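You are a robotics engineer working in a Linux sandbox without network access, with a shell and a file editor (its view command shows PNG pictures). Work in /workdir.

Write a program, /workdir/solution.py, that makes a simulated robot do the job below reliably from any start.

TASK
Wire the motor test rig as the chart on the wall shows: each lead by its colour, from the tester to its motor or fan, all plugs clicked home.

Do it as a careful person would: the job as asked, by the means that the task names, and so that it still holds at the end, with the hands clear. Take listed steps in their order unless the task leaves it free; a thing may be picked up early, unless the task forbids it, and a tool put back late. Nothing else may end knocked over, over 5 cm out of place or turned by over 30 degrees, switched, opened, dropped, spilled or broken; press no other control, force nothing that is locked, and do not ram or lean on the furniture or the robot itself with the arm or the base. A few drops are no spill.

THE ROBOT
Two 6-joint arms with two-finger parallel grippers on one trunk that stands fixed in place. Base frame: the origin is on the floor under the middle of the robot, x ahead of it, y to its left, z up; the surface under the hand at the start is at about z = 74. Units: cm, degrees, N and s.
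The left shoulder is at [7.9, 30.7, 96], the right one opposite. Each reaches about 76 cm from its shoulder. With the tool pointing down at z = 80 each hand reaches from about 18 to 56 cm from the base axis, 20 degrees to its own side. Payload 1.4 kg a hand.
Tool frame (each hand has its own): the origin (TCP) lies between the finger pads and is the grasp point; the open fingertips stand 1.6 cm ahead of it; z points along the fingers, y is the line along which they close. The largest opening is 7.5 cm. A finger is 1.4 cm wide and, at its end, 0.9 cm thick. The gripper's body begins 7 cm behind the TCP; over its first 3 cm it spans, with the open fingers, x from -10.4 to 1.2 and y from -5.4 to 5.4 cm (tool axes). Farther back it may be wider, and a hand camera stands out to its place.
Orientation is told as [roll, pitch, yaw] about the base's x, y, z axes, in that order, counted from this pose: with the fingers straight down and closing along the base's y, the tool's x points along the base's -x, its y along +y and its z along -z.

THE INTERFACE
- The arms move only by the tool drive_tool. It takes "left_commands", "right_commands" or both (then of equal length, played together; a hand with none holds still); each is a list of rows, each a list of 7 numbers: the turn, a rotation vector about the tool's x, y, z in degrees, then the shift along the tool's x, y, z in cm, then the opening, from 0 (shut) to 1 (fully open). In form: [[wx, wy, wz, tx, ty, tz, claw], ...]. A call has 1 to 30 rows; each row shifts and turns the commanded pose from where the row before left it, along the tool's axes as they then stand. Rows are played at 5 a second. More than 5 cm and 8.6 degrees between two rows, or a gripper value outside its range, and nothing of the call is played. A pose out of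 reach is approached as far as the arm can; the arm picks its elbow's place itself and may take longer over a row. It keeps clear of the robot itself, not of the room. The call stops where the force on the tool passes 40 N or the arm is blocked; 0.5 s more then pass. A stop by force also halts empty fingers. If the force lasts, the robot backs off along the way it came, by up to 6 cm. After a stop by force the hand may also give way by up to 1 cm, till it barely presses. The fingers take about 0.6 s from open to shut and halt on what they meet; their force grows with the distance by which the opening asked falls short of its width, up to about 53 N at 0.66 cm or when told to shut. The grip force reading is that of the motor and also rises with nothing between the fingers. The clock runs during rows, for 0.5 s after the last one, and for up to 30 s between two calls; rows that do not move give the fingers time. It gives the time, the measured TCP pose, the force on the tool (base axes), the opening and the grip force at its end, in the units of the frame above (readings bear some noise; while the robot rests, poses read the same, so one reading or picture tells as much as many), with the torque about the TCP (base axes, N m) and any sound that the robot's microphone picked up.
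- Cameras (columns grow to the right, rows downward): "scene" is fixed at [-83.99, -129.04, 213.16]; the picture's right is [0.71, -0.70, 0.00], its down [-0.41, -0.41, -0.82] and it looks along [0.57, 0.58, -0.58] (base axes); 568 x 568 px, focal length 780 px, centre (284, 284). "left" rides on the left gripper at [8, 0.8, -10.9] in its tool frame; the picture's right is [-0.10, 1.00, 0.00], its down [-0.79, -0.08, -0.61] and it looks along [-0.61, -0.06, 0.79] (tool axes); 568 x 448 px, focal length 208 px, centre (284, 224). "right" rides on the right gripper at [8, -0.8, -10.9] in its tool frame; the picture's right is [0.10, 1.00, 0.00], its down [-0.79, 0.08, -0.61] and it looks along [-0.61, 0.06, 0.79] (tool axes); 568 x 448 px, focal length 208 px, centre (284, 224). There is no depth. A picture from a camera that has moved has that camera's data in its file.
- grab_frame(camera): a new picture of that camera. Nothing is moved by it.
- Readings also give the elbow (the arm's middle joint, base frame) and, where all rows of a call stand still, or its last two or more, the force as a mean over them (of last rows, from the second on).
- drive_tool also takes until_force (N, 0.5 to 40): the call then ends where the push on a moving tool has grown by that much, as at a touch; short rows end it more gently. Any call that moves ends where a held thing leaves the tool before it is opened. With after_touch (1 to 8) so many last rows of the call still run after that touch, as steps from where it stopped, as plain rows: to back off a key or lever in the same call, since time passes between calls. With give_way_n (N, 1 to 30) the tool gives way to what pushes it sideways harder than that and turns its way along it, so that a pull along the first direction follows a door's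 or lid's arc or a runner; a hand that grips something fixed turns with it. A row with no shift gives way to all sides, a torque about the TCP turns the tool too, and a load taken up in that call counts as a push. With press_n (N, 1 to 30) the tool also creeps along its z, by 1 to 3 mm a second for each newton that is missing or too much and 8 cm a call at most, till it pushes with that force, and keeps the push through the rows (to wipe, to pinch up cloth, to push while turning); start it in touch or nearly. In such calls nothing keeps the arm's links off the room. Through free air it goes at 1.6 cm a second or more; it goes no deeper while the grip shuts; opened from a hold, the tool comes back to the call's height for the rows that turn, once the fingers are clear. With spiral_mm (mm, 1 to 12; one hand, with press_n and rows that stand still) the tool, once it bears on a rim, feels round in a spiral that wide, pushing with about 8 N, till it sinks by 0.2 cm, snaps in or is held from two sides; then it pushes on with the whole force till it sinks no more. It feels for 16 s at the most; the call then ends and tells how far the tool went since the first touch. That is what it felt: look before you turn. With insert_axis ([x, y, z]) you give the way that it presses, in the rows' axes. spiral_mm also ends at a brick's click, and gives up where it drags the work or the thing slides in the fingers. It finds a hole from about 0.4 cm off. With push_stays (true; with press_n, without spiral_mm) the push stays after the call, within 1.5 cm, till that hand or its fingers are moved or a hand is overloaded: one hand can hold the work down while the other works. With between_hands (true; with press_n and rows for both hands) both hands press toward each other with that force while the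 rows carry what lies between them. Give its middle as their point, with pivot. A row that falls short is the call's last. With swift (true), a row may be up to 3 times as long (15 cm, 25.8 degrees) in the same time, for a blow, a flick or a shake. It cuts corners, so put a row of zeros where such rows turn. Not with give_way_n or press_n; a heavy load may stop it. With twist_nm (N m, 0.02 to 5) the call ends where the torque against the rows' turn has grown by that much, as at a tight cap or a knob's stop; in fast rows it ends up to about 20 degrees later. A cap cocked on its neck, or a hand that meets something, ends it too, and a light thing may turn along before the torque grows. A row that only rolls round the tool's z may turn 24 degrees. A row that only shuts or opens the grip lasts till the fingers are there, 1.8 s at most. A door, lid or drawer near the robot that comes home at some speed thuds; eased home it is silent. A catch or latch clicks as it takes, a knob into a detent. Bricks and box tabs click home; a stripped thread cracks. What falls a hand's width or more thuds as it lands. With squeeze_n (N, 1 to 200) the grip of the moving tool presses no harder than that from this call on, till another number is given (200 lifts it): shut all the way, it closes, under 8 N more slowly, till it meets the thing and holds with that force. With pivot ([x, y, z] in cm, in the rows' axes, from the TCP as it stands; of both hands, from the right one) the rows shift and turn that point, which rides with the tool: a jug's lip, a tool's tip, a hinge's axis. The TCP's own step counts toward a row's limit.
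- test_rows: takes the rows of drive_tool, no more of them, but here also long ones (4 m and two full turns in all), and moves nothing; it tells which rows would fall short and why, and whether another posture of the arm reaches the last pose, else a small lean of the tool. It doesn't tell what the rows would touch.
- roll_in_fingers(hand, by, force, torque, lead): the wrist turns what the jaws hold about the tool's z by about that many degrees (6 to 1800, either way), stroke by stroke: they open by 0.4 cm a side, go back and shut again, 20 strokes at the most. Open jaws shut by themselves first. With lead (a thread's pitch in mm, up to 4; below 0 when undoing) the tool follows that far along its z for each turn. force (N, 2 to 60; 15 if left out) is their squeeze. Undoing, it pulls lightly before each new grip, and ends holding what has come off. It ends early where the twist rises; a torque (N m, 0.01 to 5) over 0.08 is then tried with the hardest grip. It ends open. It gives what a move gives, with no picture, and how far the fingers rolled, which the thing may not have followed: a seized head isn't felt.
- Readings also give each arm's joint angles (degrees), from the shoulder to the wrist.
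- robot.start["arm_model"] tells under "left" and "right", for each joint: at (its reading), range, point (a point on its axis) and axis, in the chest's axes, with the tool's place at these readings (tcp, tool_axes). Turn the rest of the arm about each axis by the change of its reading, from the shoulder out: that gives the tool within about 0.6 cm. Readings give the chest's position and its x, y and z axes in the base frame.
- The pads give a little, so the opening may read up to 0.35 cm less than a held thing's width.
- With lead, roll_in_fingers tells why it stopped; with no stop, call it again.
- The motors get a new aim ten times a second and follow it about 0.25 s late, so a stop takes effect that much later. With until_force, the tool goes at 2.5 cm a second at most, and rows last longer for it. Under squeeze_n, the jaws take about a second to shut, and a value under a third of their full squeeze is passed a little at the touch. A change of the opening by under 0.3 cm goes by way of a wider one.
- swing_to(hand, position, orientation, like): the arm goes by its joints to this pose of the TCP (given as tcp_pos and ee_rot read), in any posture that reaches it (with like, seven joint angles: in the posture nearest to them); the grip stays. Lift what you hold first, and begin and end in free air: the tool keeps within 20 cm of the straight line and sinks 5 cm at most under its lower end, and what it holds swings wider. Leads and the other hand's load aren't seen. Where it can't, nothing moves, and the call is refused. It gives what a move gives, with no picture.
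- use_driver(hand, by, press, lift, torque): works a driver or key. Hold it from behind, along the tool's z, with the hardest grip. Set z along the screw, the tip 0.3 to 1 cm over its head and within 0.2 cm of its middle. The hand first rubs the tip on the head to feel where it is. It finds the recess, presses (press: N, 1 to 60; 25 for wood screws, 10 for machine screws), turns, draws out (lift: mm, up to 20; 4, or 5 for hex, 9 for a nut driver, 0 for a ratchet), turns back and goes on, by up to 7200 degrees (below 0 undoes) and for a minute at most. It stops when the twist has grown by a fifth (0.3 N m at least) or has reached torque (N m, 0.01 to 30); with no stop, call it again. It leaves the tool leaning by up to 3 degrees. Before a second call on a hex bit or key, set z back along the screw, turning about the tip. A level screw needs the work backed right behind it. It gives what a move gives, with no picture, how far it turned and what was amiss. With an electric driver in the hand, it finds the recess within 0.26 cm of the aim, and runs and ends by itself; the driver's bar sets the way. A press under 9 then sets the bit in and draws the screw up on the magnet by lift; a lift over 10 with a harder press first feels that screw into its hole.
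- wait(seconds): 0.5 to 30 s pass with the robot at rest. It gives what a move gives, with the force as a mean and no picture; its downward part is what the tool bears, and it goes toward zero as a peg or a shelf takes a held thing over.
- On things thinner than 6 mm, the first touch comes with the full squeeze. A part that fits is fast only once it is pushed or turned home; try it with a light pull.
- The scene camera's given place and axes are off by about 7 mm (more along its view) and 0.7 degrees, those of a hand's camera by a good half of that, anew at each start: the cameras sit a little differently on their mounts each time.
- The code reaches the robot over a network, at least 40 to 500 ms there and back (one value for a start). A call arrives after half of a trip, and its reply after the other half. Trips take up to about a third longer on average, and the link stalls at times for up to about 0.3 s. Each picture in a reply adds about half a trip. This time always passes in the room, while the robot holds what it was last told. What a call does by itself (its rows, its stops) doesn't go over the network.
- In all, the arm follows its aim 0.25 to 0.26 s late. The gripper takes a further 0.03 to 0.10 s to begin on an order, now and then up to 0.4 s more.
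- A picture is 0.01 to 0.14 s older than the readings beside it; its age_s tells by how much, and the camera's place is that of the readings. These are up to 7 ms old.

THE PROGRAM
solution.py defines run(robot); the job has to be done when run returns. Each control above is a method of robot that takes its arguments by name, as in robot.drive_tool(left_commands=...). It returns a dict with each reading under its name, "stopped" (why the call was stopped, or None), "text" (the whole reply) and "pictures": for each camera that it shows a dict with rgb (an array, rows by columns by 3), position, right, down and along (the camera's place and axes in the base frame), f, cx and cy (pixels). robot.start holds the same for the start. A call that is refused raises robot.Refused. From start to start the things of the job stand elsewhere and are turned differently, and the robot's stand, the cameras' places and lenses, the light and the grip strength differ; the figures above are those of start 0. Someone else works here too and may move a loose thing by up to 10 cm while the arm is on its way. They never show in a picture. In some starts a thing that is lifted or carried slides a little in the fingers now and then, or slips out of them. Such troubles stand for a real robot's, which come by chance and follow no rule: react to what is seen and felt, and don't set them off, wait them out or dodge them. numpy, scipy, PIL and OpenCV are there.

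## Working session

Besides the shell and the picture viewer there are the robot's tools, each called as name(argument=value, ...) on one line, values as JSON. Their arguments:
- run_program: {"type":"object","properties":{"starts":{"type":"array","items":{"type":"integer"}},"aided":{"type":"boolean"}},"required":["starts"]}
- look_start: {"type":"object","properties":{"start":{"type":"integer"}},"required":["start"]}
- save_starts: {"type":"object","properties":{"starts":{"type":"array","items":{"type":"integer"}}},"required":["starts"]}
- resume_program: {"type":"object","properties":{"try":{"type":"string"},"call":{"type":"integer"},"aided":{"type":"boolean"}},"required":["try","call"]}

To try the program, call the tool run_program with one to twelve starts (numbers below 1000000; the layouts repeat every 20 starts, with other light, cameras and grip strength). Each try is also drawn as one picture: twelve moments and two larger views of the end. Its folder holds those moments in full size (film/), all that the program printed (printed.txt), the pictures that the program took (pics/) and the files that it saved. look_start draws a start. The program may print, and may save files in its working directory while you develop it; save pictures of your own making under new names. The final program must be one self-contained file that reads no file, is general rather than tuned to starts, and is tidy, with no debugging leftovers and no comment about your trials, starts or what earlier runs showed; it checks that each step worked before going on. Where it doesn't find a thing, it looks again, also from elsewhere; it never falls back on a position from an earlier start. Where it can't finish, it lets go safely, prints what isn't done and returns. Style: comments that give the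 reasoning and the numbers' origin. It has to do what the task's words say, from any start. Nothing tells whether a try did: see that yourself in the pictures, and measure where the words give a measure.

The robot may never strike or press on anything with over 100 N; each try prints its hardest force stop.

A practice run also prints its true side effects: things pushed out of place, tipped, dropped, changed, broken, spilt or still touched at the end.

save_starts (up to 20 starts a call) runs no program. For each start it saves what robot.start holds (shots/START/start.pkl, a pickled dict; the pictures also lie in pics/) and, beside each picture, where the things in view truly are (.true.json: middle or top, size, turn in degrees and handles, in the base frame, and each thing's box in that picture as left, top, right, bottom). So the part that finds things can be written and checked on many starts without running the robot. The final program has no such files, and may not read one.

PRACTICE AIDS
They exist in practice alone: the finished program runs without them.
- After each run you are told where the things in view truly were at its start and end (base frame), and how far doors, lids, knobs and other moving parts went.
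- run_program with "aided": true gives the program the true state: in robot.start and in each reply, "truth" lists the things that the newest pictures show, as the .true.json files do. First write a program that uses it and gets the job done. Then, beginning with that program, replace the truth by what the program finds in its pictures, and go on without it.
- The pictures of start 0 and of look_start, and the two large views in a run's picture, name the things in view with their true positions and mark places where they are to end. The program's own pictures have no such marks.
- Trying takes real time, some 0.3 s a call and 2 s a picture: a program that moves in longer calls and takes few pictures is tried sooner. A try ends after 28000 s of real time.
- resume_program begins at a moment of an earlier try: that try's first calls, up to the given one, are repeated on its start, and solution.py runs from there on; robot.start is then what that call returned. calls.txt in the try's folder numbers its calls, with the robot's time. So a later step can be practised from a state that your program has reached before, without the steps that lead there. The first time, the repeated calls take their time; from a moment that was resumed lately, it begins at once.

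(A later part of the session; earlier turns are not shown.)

run_program(starts=[0,1,10,4], aided=true)

```text
start 0: the program ran to its end; ended at 201 s after 132 calls; force stops 0; side effects: none; picture: runs/016_start0/film.png
truly, at the start (base frame, cm): red lead middle [28.6, -24.0, 74.4]; red plug middle [37.9, -19.1, 74.6], turned -83.0 degrees; red plug middle [40.2, -25.1, 74.6], turned -84.0 degrees; green lead middle [26.5, 14.6, 74.3]; green plug middle [37.4, 14.2, 74.6], turned -106.0 degrees; green plug middle [36.0, 9.2, 74.6], turned -106.0 degrees; blue lead middle [28.0, -28.3, 74.4]; blue plug middle [38.4, -31.3, 74.6], turned -120.0 degrees; blue plug middle [36.1, -35.8, 74.6], turned -119.0 degrees; yellow lead middle [36.0, -1.2, 74.3]; yellow plug middle [46.1, 3.4, 74.6], turned -79.0 degrees; yellow plug middle [46.7, -1.8, 74.6], turned -79.0 degrees; white lead middle [34.0, -8.9, 74.4]; white plug middle [44.5, -9.0, 74.6], turned -106.0 degrees; white plug middle [44.2, -13.3, 74.6], turned -106.0 degrees
truly, at the end (base frame, cm): red lead middle [28.6, -24.7, 74.3]; red plug middle [38.2, -19.3, 74.6], turned -76.0 degrees; red plug middle [39.7, -25.4, 74.6], turned -81.0 degrees; green lead middle [35.2, 15.5, 74.6]; green plug middle [44.8, 15.4, 74.6], turned -108.0 degrees; green plug middle [45.9, 15.7, 75.8], turned -66.0 degrees; blue lead middle [33.2, -36.4, 74.4]; blue plug middle [43.8, -37.2, 74.8], turned -119.0 degrees; blue plug middle [42.0, -43.6, 74.6], turned -119.0 degrees; yellow lead middle [30.9, 9.8, 74.6]; yellow plug middle [41.8, 17.6, 75.0], turned -64.0 degrees; yellow plug middle [40.4, 3.8, 74.7], turned -96.0 degrees; white lead middle [34.3, -10.1, 74.3]; white plug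 middle [44.9, -11.8, 74.6], turned -106.0 degrees; white plug middle [44.2, -13.5, 74.6], turned -102.0 degrees; folded orange t-shirt middle [19.1, -66.6, 77.1], turned -89.0 degrees
1.2)
  TRUTH top #63 g(-34,27,4 y177 t2 h4.0) g(-21,24,38 y-14 t90 h1.3)
  hang 1.6008314874373526 (-45, 70, -80) facing 105.09992616416076 wanted 70
True
  TRUTH over #67 g(-9,35,5 y125 t8 h4.1) g(-5,36,39 y20 t80 h2.6)
  TRUTH toppled #69 g(-15,31,-3 y134 t62 h3.4) g(-7,24,20 y21 t81 h2.5)
laid False
   #70 TEST left hand would fall short: row 5 (row 5: joint 4 at its end (1 is at the shoulder); short by 0.3 cm and 12.0 
  #71 arc -> top 39 end [-5.6  24.6  -3.05] [-9.3  4.6  8. ]
   #79 look l ok tool [-16.23   9.92  11.59] [  0.1 -10.4  -3.9] corr [-0.55  0.16  0.13] [0.7 0.5 0.3]
  #89 survey -> 5 views r(-13,-11,17 s0.4) r(-11,-17,12 s0.4) b(-9,-35,-30 s0.5) b(-7,-29,-32 s0.3) y(-5,12,12 s0.3) y(-5,7,10 s0.2) w(-7,-4,-17 s0.4) w(-7,-0,-17 s0.2)
  TRUTH end #90 g(-6,24,-4 y-19 t90 h1.2) g(-5,25,-3 y22 t81 h1.9)
DRAW yellow -1 <left yellow [-4.5   7.08 -3.15] [-2.6 -3.3  9.9] s0.22 lean 50.0 back 1.8 turn 0>
   #92 look l ok tool [-6.77  6.48  5.99] [  1.4 -49.3   8.2] corr [-0.13  0.11 -0.39] [ 0.8  0.4 -0.3]
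   #92 follow yellow [-4.56  6.99 -3.2 ] [-1.4 -0.9  9.6] s0.60 share 0.83 rel [-2.26 -0.14  9.19] TRUE [46.7, -1.8, 74.6] yaw 12 tilt 90
   #92 follow yellow [-4.53  6.99 -3.22] [-1.7 -0.9  9.7] s0.61 share 0.84 rel [-2.29 -0.13  9.21] TRUE [46.7, -1.8, 74.6] yaw 12 tilt 90
   #94 follow yellow [-4.44  7.04 -3.4 ] [-2.  -2.1  9.6] s0.51 share 0.51 rel [-1.07  0.32  2.63] TRUE [46.7, -1.8, 74.6] yaw 12 tilt 90
   #96 follow None None TRUE [46.7, -1.8, 74.6] yaw 12 tilt 90
   #98 follow None None TRUE [46.7, -1.8, 74.6] yaw 12 tilt 90
  #100 pick -> held [-0.1  0.   0.1] [0.  0.1 0. ] width 1.45
  hang 0.22666666666666666 (-30, 50, 0) facing 150.0 wanted None
True
  TRUTH half #103 y(-11,14,-3 y97 t63 h3.2) y(-15,6,24 y-29 t92 h1.4)
  TRUTH top #105 y(-25,14,3 y144 t7 h4.1) y(-16,6,38 y-30 t92 h1.4)
  hang 0.23333333333333334 (0, 70, 0) facing 180.0 wanted 180
True
  TRUTH over #109 y(-2,19,1 y171 t16 h4.1) y(-5,22,38 y-1 t112 h2.6)
  TRUTH toppled #111 y(-9,27,-3 y107 t78 h2.4) y(-14,22,20 y-1 t112 h2.6)
  #112 arc -> top 22 end [-12.    12.9    1.14] [  0.3 -19.4  -0. ]
laid True
   #124 look r ok tool [-15.73   6.95  11.64] [-1.1 -8.1 -4.3] corr [ 0.04 -0.18 -0.37] [-0.8  0.5  0.1]
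  #129 survey -> 5 views r(-13,-10,13 s0.6) r(-11,-17,5 s0.2) b(-9,-35,-31 s0.5) b(-7,-29,-32 s0.4) y(-10,13,-4 s0.5) y(-9,26,26 s0.3) w(-7,-5,-13 s0.5)
  TRUTH end #130 y(-9,27,-3 y26 t84 h2.2) y(-10,13,-4 y-6 t86 h1.5)
rig [50.65 -9.3  78.42 -1.02] real 299 cpu 52

start 1: the program ran to its end; ended at 200 s after 126 calls; force stops 0; side effects: none; picture: runs/016_start1/film.png
truly, at the start (base frame, cm): red lead middle [28.4, -16.9, 74.3]; red plug middle [35.8, -8.8, 74.6], turned -57.0 degrees; red plug middle [38.7, -13.2, 74.6], turned -57.0 degrees; green lead middle [33.8, 22.2, 74.4]; green plug middle [42.7, 28.9, 74.6], turned -63.0 degrees; green plug middle [44.1, 24.6, 74.6], turned -66.0 degrees; blue lead middle [35.1, -15.3, 74.5]; blue plug middle [45.2, -11.8, 74.6], turned -84.0 degrees; blue plug middle [45.7, -16.9, 74.6], turned -84.0 degrees; yellow lead middle [34.4, 16.2, 74.4]; yellow plug middle [44.9, 19.4, 74.6], turned -84.0 degrees; yellow plug middle [45.3, 14.3, 74.6], turned -87.0 degrees; white lead middle [31.6, -5.4, 74.3]; white plug middle [38.6, 3.0, 74.6], turned -54.0 degrees; white plug middle [41.7, -1.2, 74.6], turned -54.0 degrees
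truly, at the end (base frame, cm): red lead middle [31.9, -27.6, 74.5]; red plug middle [42.6, -27.5, 75.0], turned 101.0 degrees; red plug middle [26.3, -37.9, 74.6], turned -33.0 degrees; green lead middle [28.3, 30.0, 74.4]; green plug middle [35.5, 21.4, 74.6], turned -153.0 degrees; green plug middle [35.5, 25.6, 74.7], turned -92.0 degrees; blue lead middle [35.0, -14.8, 74.3]; blue plug middle [45.2, -11.7, 74.6], turned -85.0 degrees; blue plug middle [45.7, -16.9, 74.6], turned -86.0 degrees; yellow lead middle [35.0, 21.4, 74.3]; yellow plug middle [45.4, 20.2, 74.6], turned -114.0 degrees; yellow plug middle [44.5, 15.4, 74.6], turned -112.0 degrees; white lead middle [32.5, 6.2, 74.4]; white plug middle [44.4, 5.0, 74.7], turned -115.0 degrees; white plug middle [37.7, -4.4, 74.6], turned -139.0 degrees; folded orange t-shirt middle [19.1, -56.6, 77.1], turned -89.0 degrees
0 t91 h1.3) r(-28,-44,-3 y150 t86 h1.9) b(-7,-12,-4 y5 t90 h1.2) b(-6,-17,-4 y4 t90 h1.2)
  #68 arc -> top 22 end [ -8.8  -27.4   -3.25] [-0.  -0.1  0. ]
   #70 look r ok tool [-10.25 -26.99  -0.1 ] [  1.2 -50.   -0.5] corr [0.28 0.47 0.07] [ 0.8 -0.1  0.2]
laid True
   #75 look r ok tool [-16.55  -2.4   11.63] [ -0.1 -10.4   0.9] corr [-0.34  0.05 -0.29] [-1.5  0.  -0.2]
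   #81 look r ok tool [-19.66 -32.17  13.23] [ 1.5 -1.9  0.6] corr [0.02 0.   0.52] [ 1.3 -0.7 -0.1]
  #85 survey -> 5 views r(-9,-29,14 s0.3) g(-15,20,-62 s0.4) g(-15,25,-7 s0.2) b(-6,-13,5 s0.5) b(-5,-18,4 s0.5) y(-6,14,-22 s0.4) y(-6,19,-27 s0.4) w(-10,-2,38 s0.5) w(-13,2,35 s0.5)
  TRUTH end #86 r(-9,-28,-3 y-169 t103 h2.3) b(-7,-12,-4 y5 t90 h1.2) b(-6,-17,-4 y4 t90 h1.2)
DRAW white 1 <right white [-12.66   1.75  -3.02] [-1.9 -0.2 35.3] s0.46 lean 50.0 back 1.8 turn 0>
   #88 look r ok tool [-14.05   0.45   6.05] [ -0.7 -48.4  36.3] corr [ 0.04 -0.16 -0.47] [-1.4  0.8  0.5]
   #88 follow white [-12.77   1.59  -3.12] [-0.4  0.4 36.7] s0.73 share 0.67 rel [-1.71 -0.15  9.17] TRUE [38.6, 3.0, 74.6] yaw 37 tilt 90
   #88 follow white [-12.88   1.48  -3.02] [-0.2  0.7 36.9] s0.72 share 0.67 rel [-1.56 -0.13  9.07] TRUE [38.6, 3.0, 74.6] yaw 37 tilt 90
   #90 follow white [-12.22   2.06  -3.45] [-0.  -1.1 37.8] s0.68 share 0.31 rel [-2.06 -0.19  2.69] TRUE [38.6, 3.0, 74.6] yaw 37 tilt 90
   #92 follow white [-12.23   2.05  -3.43] [ 0.9 -1.4 39. ] s0.71 share 0.21 rel [-2.08 -0.02  0.94] TRUE [38.6, 3.0, 74.6] yaw 37 tilt 90
  #94 pick -> held [-0.01  0.    0.11] [0.  0.1 0. ] width 1.46
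  hang 0.19666666666666666 (15, 50, 0) facing -165.00000000000003 wanted None
True
  TRUTH half #97 w(-20,-7,23 y17 t90 h1.3) w(-18,-9,-3 y-83 t61 h3.4)
  TRUTH top #99 w(-21,-6,38 y17 t90 h1.2) w(-25,-7,2 y-158 t7 h4.1)
  hang 0.9035094686720889 (75, 90, 80) facing -62.140378746883556 wanted -60
True
  TRUTH over #103 w(-5,-4,38 y74 t96 h2.1) w(-12,-7,3 y-81 t2 h4.0)
  TRUTH toppled #105 w(-10,7,20 y71 t96 h2.2) w(-15,-6,-3 y-96 t61 h3.6)
  #106 arc -> top 20 end [-7.2  3.8 -2.3] [22.  -3.1  5.3]
laid True
   #119 look r ok tool [-19.4  -32.29  13.15] [ 1.4 -2.   0.8] corr [ 0.09 -0.02  0.44] [ 1.1 -0.6 -0.1]
  #123 survey -> 5 views r(-9,-29,14 s0.4) g(-15,20,-62 s0.4) g(-15,25,-8 s0.2) b(-5,-18,5 s0.6) b(-6,-13,5 s0.5) y(-6,14,-24 s0.5) y(-5,19,-26 s0.5) w(-13,-6,-49 s0.5) w(-6,4,-25 s0.4)
  TRUTH end #124 w(-8,5,-4 y-25 t83 h1.7) w(-14,-5,-4 y-49 t90 h1.2)
rig [52.25  0.26 78.2  -0.83] real 303 cpu 52

start 10: the program ran to its end; ended at 210 s after 120 calls; force stops 0; side effects: none; picture: runs/016_start10/film.png
truly, at the start (base frame, cm): red lead middle [26.6, -5.8, 74.4]; red plug middle [36.7, -10.1, 74.6], turned -125.0 degrees; red plug middle [33.5, -14.4, 74.6], turned -128.0 degrees; green lead middle [27.5, 23.1, 74.3]; green plug middle [38.4, 24.2, 74.6], turned -98.0 degrees; green plug middle [37.7, 19.1, 74.6], turned -98.0 degrees; blue lead middle [30.0, -18.4, 74.3]; blue plug middle [40.9, -15.5, 74.6], turned -103.0 degrees; blue plug middle [39.8, -20.6, 74.6], turned -103.0 degrees; yellow lead middle [26.9, 13.8, 74.3]; yellow plug middle [37.8, 14.7, 74.6], turned -99.0 degrees; yellow plug middle [37.0, 9.6, 74.6], turned -99.0 degrees; white lead middle [30.2, -5.6, 74.4]; white plug middle [39.5, 0.2, 74.6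], turned -73.0 degrees; white plug middle [41.1, -4.8, 74.6], turned -71.0 degrees
truly, at the end (base frame, cm): red lead middle [27.0, -24.1, 74.6]; red plug middle [37.5, -27.5, 74.9], turned -126.0 degrees; red plug middle [34.9, -31.2, 74.6], turned -118.0 degrees; green lead middle [25.8, 27.7, 74.3]; green plug middle [31.5, 37.6, 74.6], turned -45.0 degrees; green plug middle [37.2, 29.8, 74.7], turned -65.0 degrees; blue lead middle [30.0, -18.4, 74.3]; blue plug middle [40.9, -15.5, 74.6], turned -103.0 degrees; blue plug middle [39.8, -20.6, 74.6], turned -103.0 degrees; yellow lead middle [26.9, 9.1, 74.4]; yellow plug middle [36.5, 14.6, 74.6], turned -75.0 degrees; yellow plug middle [37.3, 9.9, 74.7], turned -60.0 degrees; white lead middle [22.0, -7.4, 74.3]; white plug middle [29.9, -0.5, 74.6], turned -66.0 degrees; white plug middle [33.2, -5.1, 74.6], turned -71.0 degrees; folded orange t-shirt middle [14.1, -56.6, 77.1], turned -89.0 degrees
h1.2)
  TRUTH toppled #67 g(-15,39,-3 y117 t69 h2.9) g(-13,35,19 y-1 t90 h1.3)
  #68 arc -> top 22 end [-8.8  28.5  -3.24] [-0.1  0.4  0. ]
laid True
   #75 look l ok tool [-11.03   0.59  11.79] [ 1.5 -9.3  0.1] corr [-0.03  0.4   0.18] [0.3 0.4 0. ]
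   #81 look l ok tool [-14.02  29.34  13.16] [-0.7  1.   0.6] corr [ 0.12 -0.41  0.14] [-1.2 -0.3  0.1]
  #81 survey -> 3 views r(-8,-29,-37 s0.4) r(-11,-33,-28 s0.2) g(-14,36,46 s0.6) g(-8,29,27 s0.6) b(-6,-22,-12 s0.6) b(-5,-17,-13 s0.5) y(-9,8,-9 s0.5) y(-8,14,-9 s0.5) w(-13,-6,20 s0.7) w(-16,-2,25 s0.6)
  TRUTH end #82 g(-13,36,-4 y45 t90 h1.2) g(-8,28,-4 y25 t83 h1.7)
DRAW yellow -1 <left yellow [-8.89  8.42 -3.56] [ 3.6 -2.8 -9.1] s0.53 lean 50.0 back 1.8 turn 0>
   #84 look l ok tool [-10.53   9.08   5.63] [  2.  -49.6 -10.3] corr [ 0.15  0.34 -0.24] [1.2 0.2 0.2]
   #84 follow yellow [-8.87  8.39 -3.49] [-0.1 -0.4 -9.1] s0.75 share 0.90 rel [-1.75  0.42  9.12] TRUE [37.0, 9.6, 74.6] yaw -10 tilt 90
   #84 follow yellow [-8.95  8.41 -3.44] [-0.9 -0.2 -9.4] s0.73 share 0.89 rel [-1.67  0.4   9.07] TRUE [37.0, 9.6, 74.6] yaw -10 tilt 90
   #86 follow yellow [-9.04  8.43 -3.44] [ 0.4 -1.5 -9.1] s0.76 share 0.84 rel [-1.44 -0.    2.73] TRUE [37.0, 9.6, 74.6] yaw -10 tilt 90
   #88 follow yellow [-8.99  8.37 -3.48] [  1.4  -0.2 -11.5] s0.59 share 0.34 rel [-1.82 -0.09  1.04] TRUE [37.0, 9.6, 74.6] yaw -10 tilt 90
  #90 pick -> held [ 0.12  0.   -0.01] [ 0.  -0.1  0. ] width 1.46
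  hang 0.22666666666666666 (-30, 50, 0) facing 150.0 wanted None
True
  TRUTH half #93 y(-12,17,-3 y81 t60 h3.4) y(-17,12,24 y-31 t91 h1.3)
  TRUTH top #95 y(-18,16,3 y138 t11 h4.2) y(-17,12,38 y-32 t91 h1.3)
  hang 1.5123546660935654 (-60, 70, -80) facing 90.36085331040928 wanted 60
True
  TRUTH over #99 y(-12,23,4 y109 t3 h4.0) y(-3,22,38 y-1 t83 h2.4)
  TRUTH toppled #101 y(-10,20,-3 y109 t66 h3.2) y(-8,10,20 y1 t82 h2.4)
laid False
   #102 TEST left hand would fall short: row 5 (row 5: joint 4 at its end (1 is at the shoulder); short by 0.6 cm and 18.0 
  #103 arc -> top 39 end [-8.8   9.   -3.05] [-9.   4.6  7.9]
   #117 look l ok tool [-13.81  29.49  12.77] [-0.7  1.   0.7] corr [ 0.14 -0.35  0.15] [-1.  -0.4 -0.1]
  #117 survey -> 3 views r(-11,-33,-29 s0.5) r(-8,-29,-36 s0.5) g(-8,29,26 s0.6) g(-14,36,46 s0.6) b(-6,-22,-12 s0.6) b(-5,-17,-14 s0.6) y(-9,9,30 s0.5) y(-9,13,15 s0.5) w(-13,-6,20 s0.6) w(-16,-2,25 s0.6)
  TRUTH end #118 y(-9,13,-4 y15 t90 h1.2) y(-8,8,-4 y30 t83 h1.7)
rig [45.67  1.78 78.55  1.2 ] real 288 cpu 42

start 4: the program ran to its end; ended at 207 s after 127 calls; force stops 0; side effects: none; picture: runs/016_start4/film.png
truly, at the start (base frame, cm): red lead middle [36.3, -16.4, 74.3]; red plug middle [45.4, -10.4, 74.6], turned -71.0 degrees; red plug middle [47.2, -15.2, 74.6], turned -70.0 degrees; green lead middle [35.2, 25.8, 74.4]; green plug middle [45.1, 30.3, 74.6], turned -80.0 degrees; green plug middle [46.1, 25.2, 74.6], turned -80.0 degrees; blue lead middle [27.7, -19.6, 74.4]; blue plug middle [38.3, -16.2, 74.6], turned -82.0 degrees; blue plug middle [38.3, -21.1, 74.6], turned -85.0 degrees; yellow lead middle [35.7, 17.9, 74.3]; yellow plug middle [46.2, 14.8, 74.6], turned -120.0 degrees; yellow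 plug middle [43.6, 10.3, 74.6], turned -120.0 degrees; white lead middle [34.8, 7.6, 74.3]; white plug middle [45.4, 5.0, 74.6], turned -117.0 degrees; white plug middle [43.0, 0.4, 74.6], turned -117.0 degrees
truly, at the end (base frame, cm): red lead middle [31.2, -26.3, 74.4]; red plug middle [42.5, -25.8, 74.7], turned -102.0 degrees; red plug middle [39.9, -33.5, 74.6], turned -115.0 degrees; green lead middle [29.8, 27.8, 74.4]; green plug middle [40.1, 24.2, 74.6], turned -119.0 degrees; green plug middle [38.6, 27.0, 74.8], turned -64.0 degrees; blue lead middle [27.7, -21.1, 76.0]; blue plug middle [37.5, -17.4, 74.9], turned -162.0 degrees; blue plug middle [38.4, -22.6, 74.8], turned -37.0 degrees; yellow lead middle [36.3, 18.7, 74.3]; yellow plug middle [46.5, 15.5, 74.6], turned -117.0 degrees; yellow plug middle [45.6, 13.8, 74.6], turned -109.0 degrees; white lead middle [30.4, 5.4, 74.3]; white plug middle [42.2, 4.9, 74.7], turned -112.0 degrees; white plug middle [37.1, -3.7, 74.6], turned -127.0 degrees; folded orange t-shirt middle [19.0, -56.6, 77.1], turned -89.0 degrees
r(-8,-39,2 y-165 t8 h4.1) b(-13,-19,-4 y-68 t85 h2.0) b(-12,-24,-4 y76 t90 h1.6)
  TRUTH toppled #69 r(-13,-36,20 y0 t90 h1.2) r(-12,-37,-3 y-91 t69 h2.9) b(-13,-19,-4 y-68 t85 h2.0) b(-12,-24,-4 y76 t90 h1.6)
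  #70 arc -> top 22 end [ -8.8  -27.4   -3.24] [ 0.2  0.4 -0. ]
laid True
   #77 look r ok tool [-15.94  -2.83  11.79] [-1.4 -9.3 -2.4] corr [-0.35  0.02 -0.11] [-1.2  0.  -0.1]
  #85 survey -> 4 views r(-11,-35,-27 s0.6) r(-8,-28,-11 s0.6) g(-11,23,-29 s0.6) g(-12,26,26 s0.3) b(-13,-19,21 SIDE s0.6) b(-13,-24,-3 SIDE s0.6) y(-5,14,-32 s0.6) y(-7,9,-30 s0.6) w(-8,-1,-28 s0.6) w(-6,4,-27 s0.5)
  TRUTH end #86 r(-8,-27,-4 y-12 t82 h1.7) r(-11,-35,-4 y-25 t90 h1.2) b(-13,-19,-3 y-72 t85 h2.0) b(-12,-24,-4 y53 t90 h1.6)
DRAW white 1 <right white [-5.57  3.85 -3.44] [  0.9  -2.1 -27.4] s0.53 lean 50.0 back 1.8 turn 0>
   #88 look r ok tool [-7.07  4.45  5.33] [ -0.6 -49.1 -26.6] corr [ 0.1  -0.13 -0.64] [-0.1  0.9  0.3]
   #88 follow white [-5.59  3.84 -3.38] [ -0.3  -0.1 -27.2] s0.81 share 0.84 rel [-1.59 -0.14  8.71] TRUE [45.4, 5.0, 74.6] yaw -28 tilt 90
   #88 follow white [-5.57  3.83 -3.4 ] [ -0.2  -0.2 -27.2] s0.81 share 0.84 rel [-1.62 -0.14  8.73] TRUE [45.4, 5.0, 74.6] yaw -28 tilt 90
   #90 follow white [-5.7   3.91 -3.36] [ -0.7  -0.3 -27.4] s0.75 share 0.67 rel [-1.21  0.01  2.68] TRUE [45.4, 5.0, 74.6] yaw -28 tilt 90
   #92 follow white [-5.58  3.87 -3.41] [ -0.9  -0.7 -26.8] s0.65 share 0.52 rel [-1.68 -0.09  1.01] TRUE [45.4, 5.0, 74.6] yaw -28 tilt 90
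  #94 pick -> held [-0.06  0.   -0.  ] [0.  0.2 0. ] width 1.46
  hang 0.2633333333333333 (15, 70, 0) facing -165.00000000000003 wanted None
True
  TRUTH half #97 w(-16,7,23 y13 t110 h2.4) w(-10,-2,-3 y-113 t66 h3.1)
  TRUTH top #99 w(-16,8,37 y14 t110 h2.5) w(-24,13,1 y-170 t12 h4.2)
  hang 0.9031370329686886 (75, 90, 80) facing -62.12548131874755 wanted -60
True
  TRUTH over #103 w(-4,-5,38 y58 t94 h2.0) w(-8,-12,3 y-74 t6 h4.1)
  TRUTH toppled #105 w(-8,6,20 y55 t93 h2.0) w(-14,-6,-3 y-89 t61 h3.6)
  #106 arc -> top 20 end [-8.8   3.8  -2.41] [22.1 -3.   5.3]
   #108 look r ok tool [-10.99   3.11  -0.18] [ 33.9 -47.9 -19.5] corr [-0.48 -0.01 -0.07] [-0.4  0.3  0.8]
laid True
  #124 survey -> 5 views r(-11,-35,-25 s0.6) r(-8,-28,-11 s0.6) g(-11,23,-30 s0.6) g(-12,26,26 s0.3) b(-13,-19,20 SIDE s0.6) b(-13,-24,-3 SIDE s0.6) y(-5,13,-19 s0.6) w(-14,-5,-36 s0.6) w(-9,4,-23 s0.5)
  TRUTH end #125 w(-8,4,-4 y-22 t87 h1.4) w(-13,-5,-4 y-37 t90 h1.2)
rig [50.51  1.49 78.25  0.66] real 299 cpu 53
```

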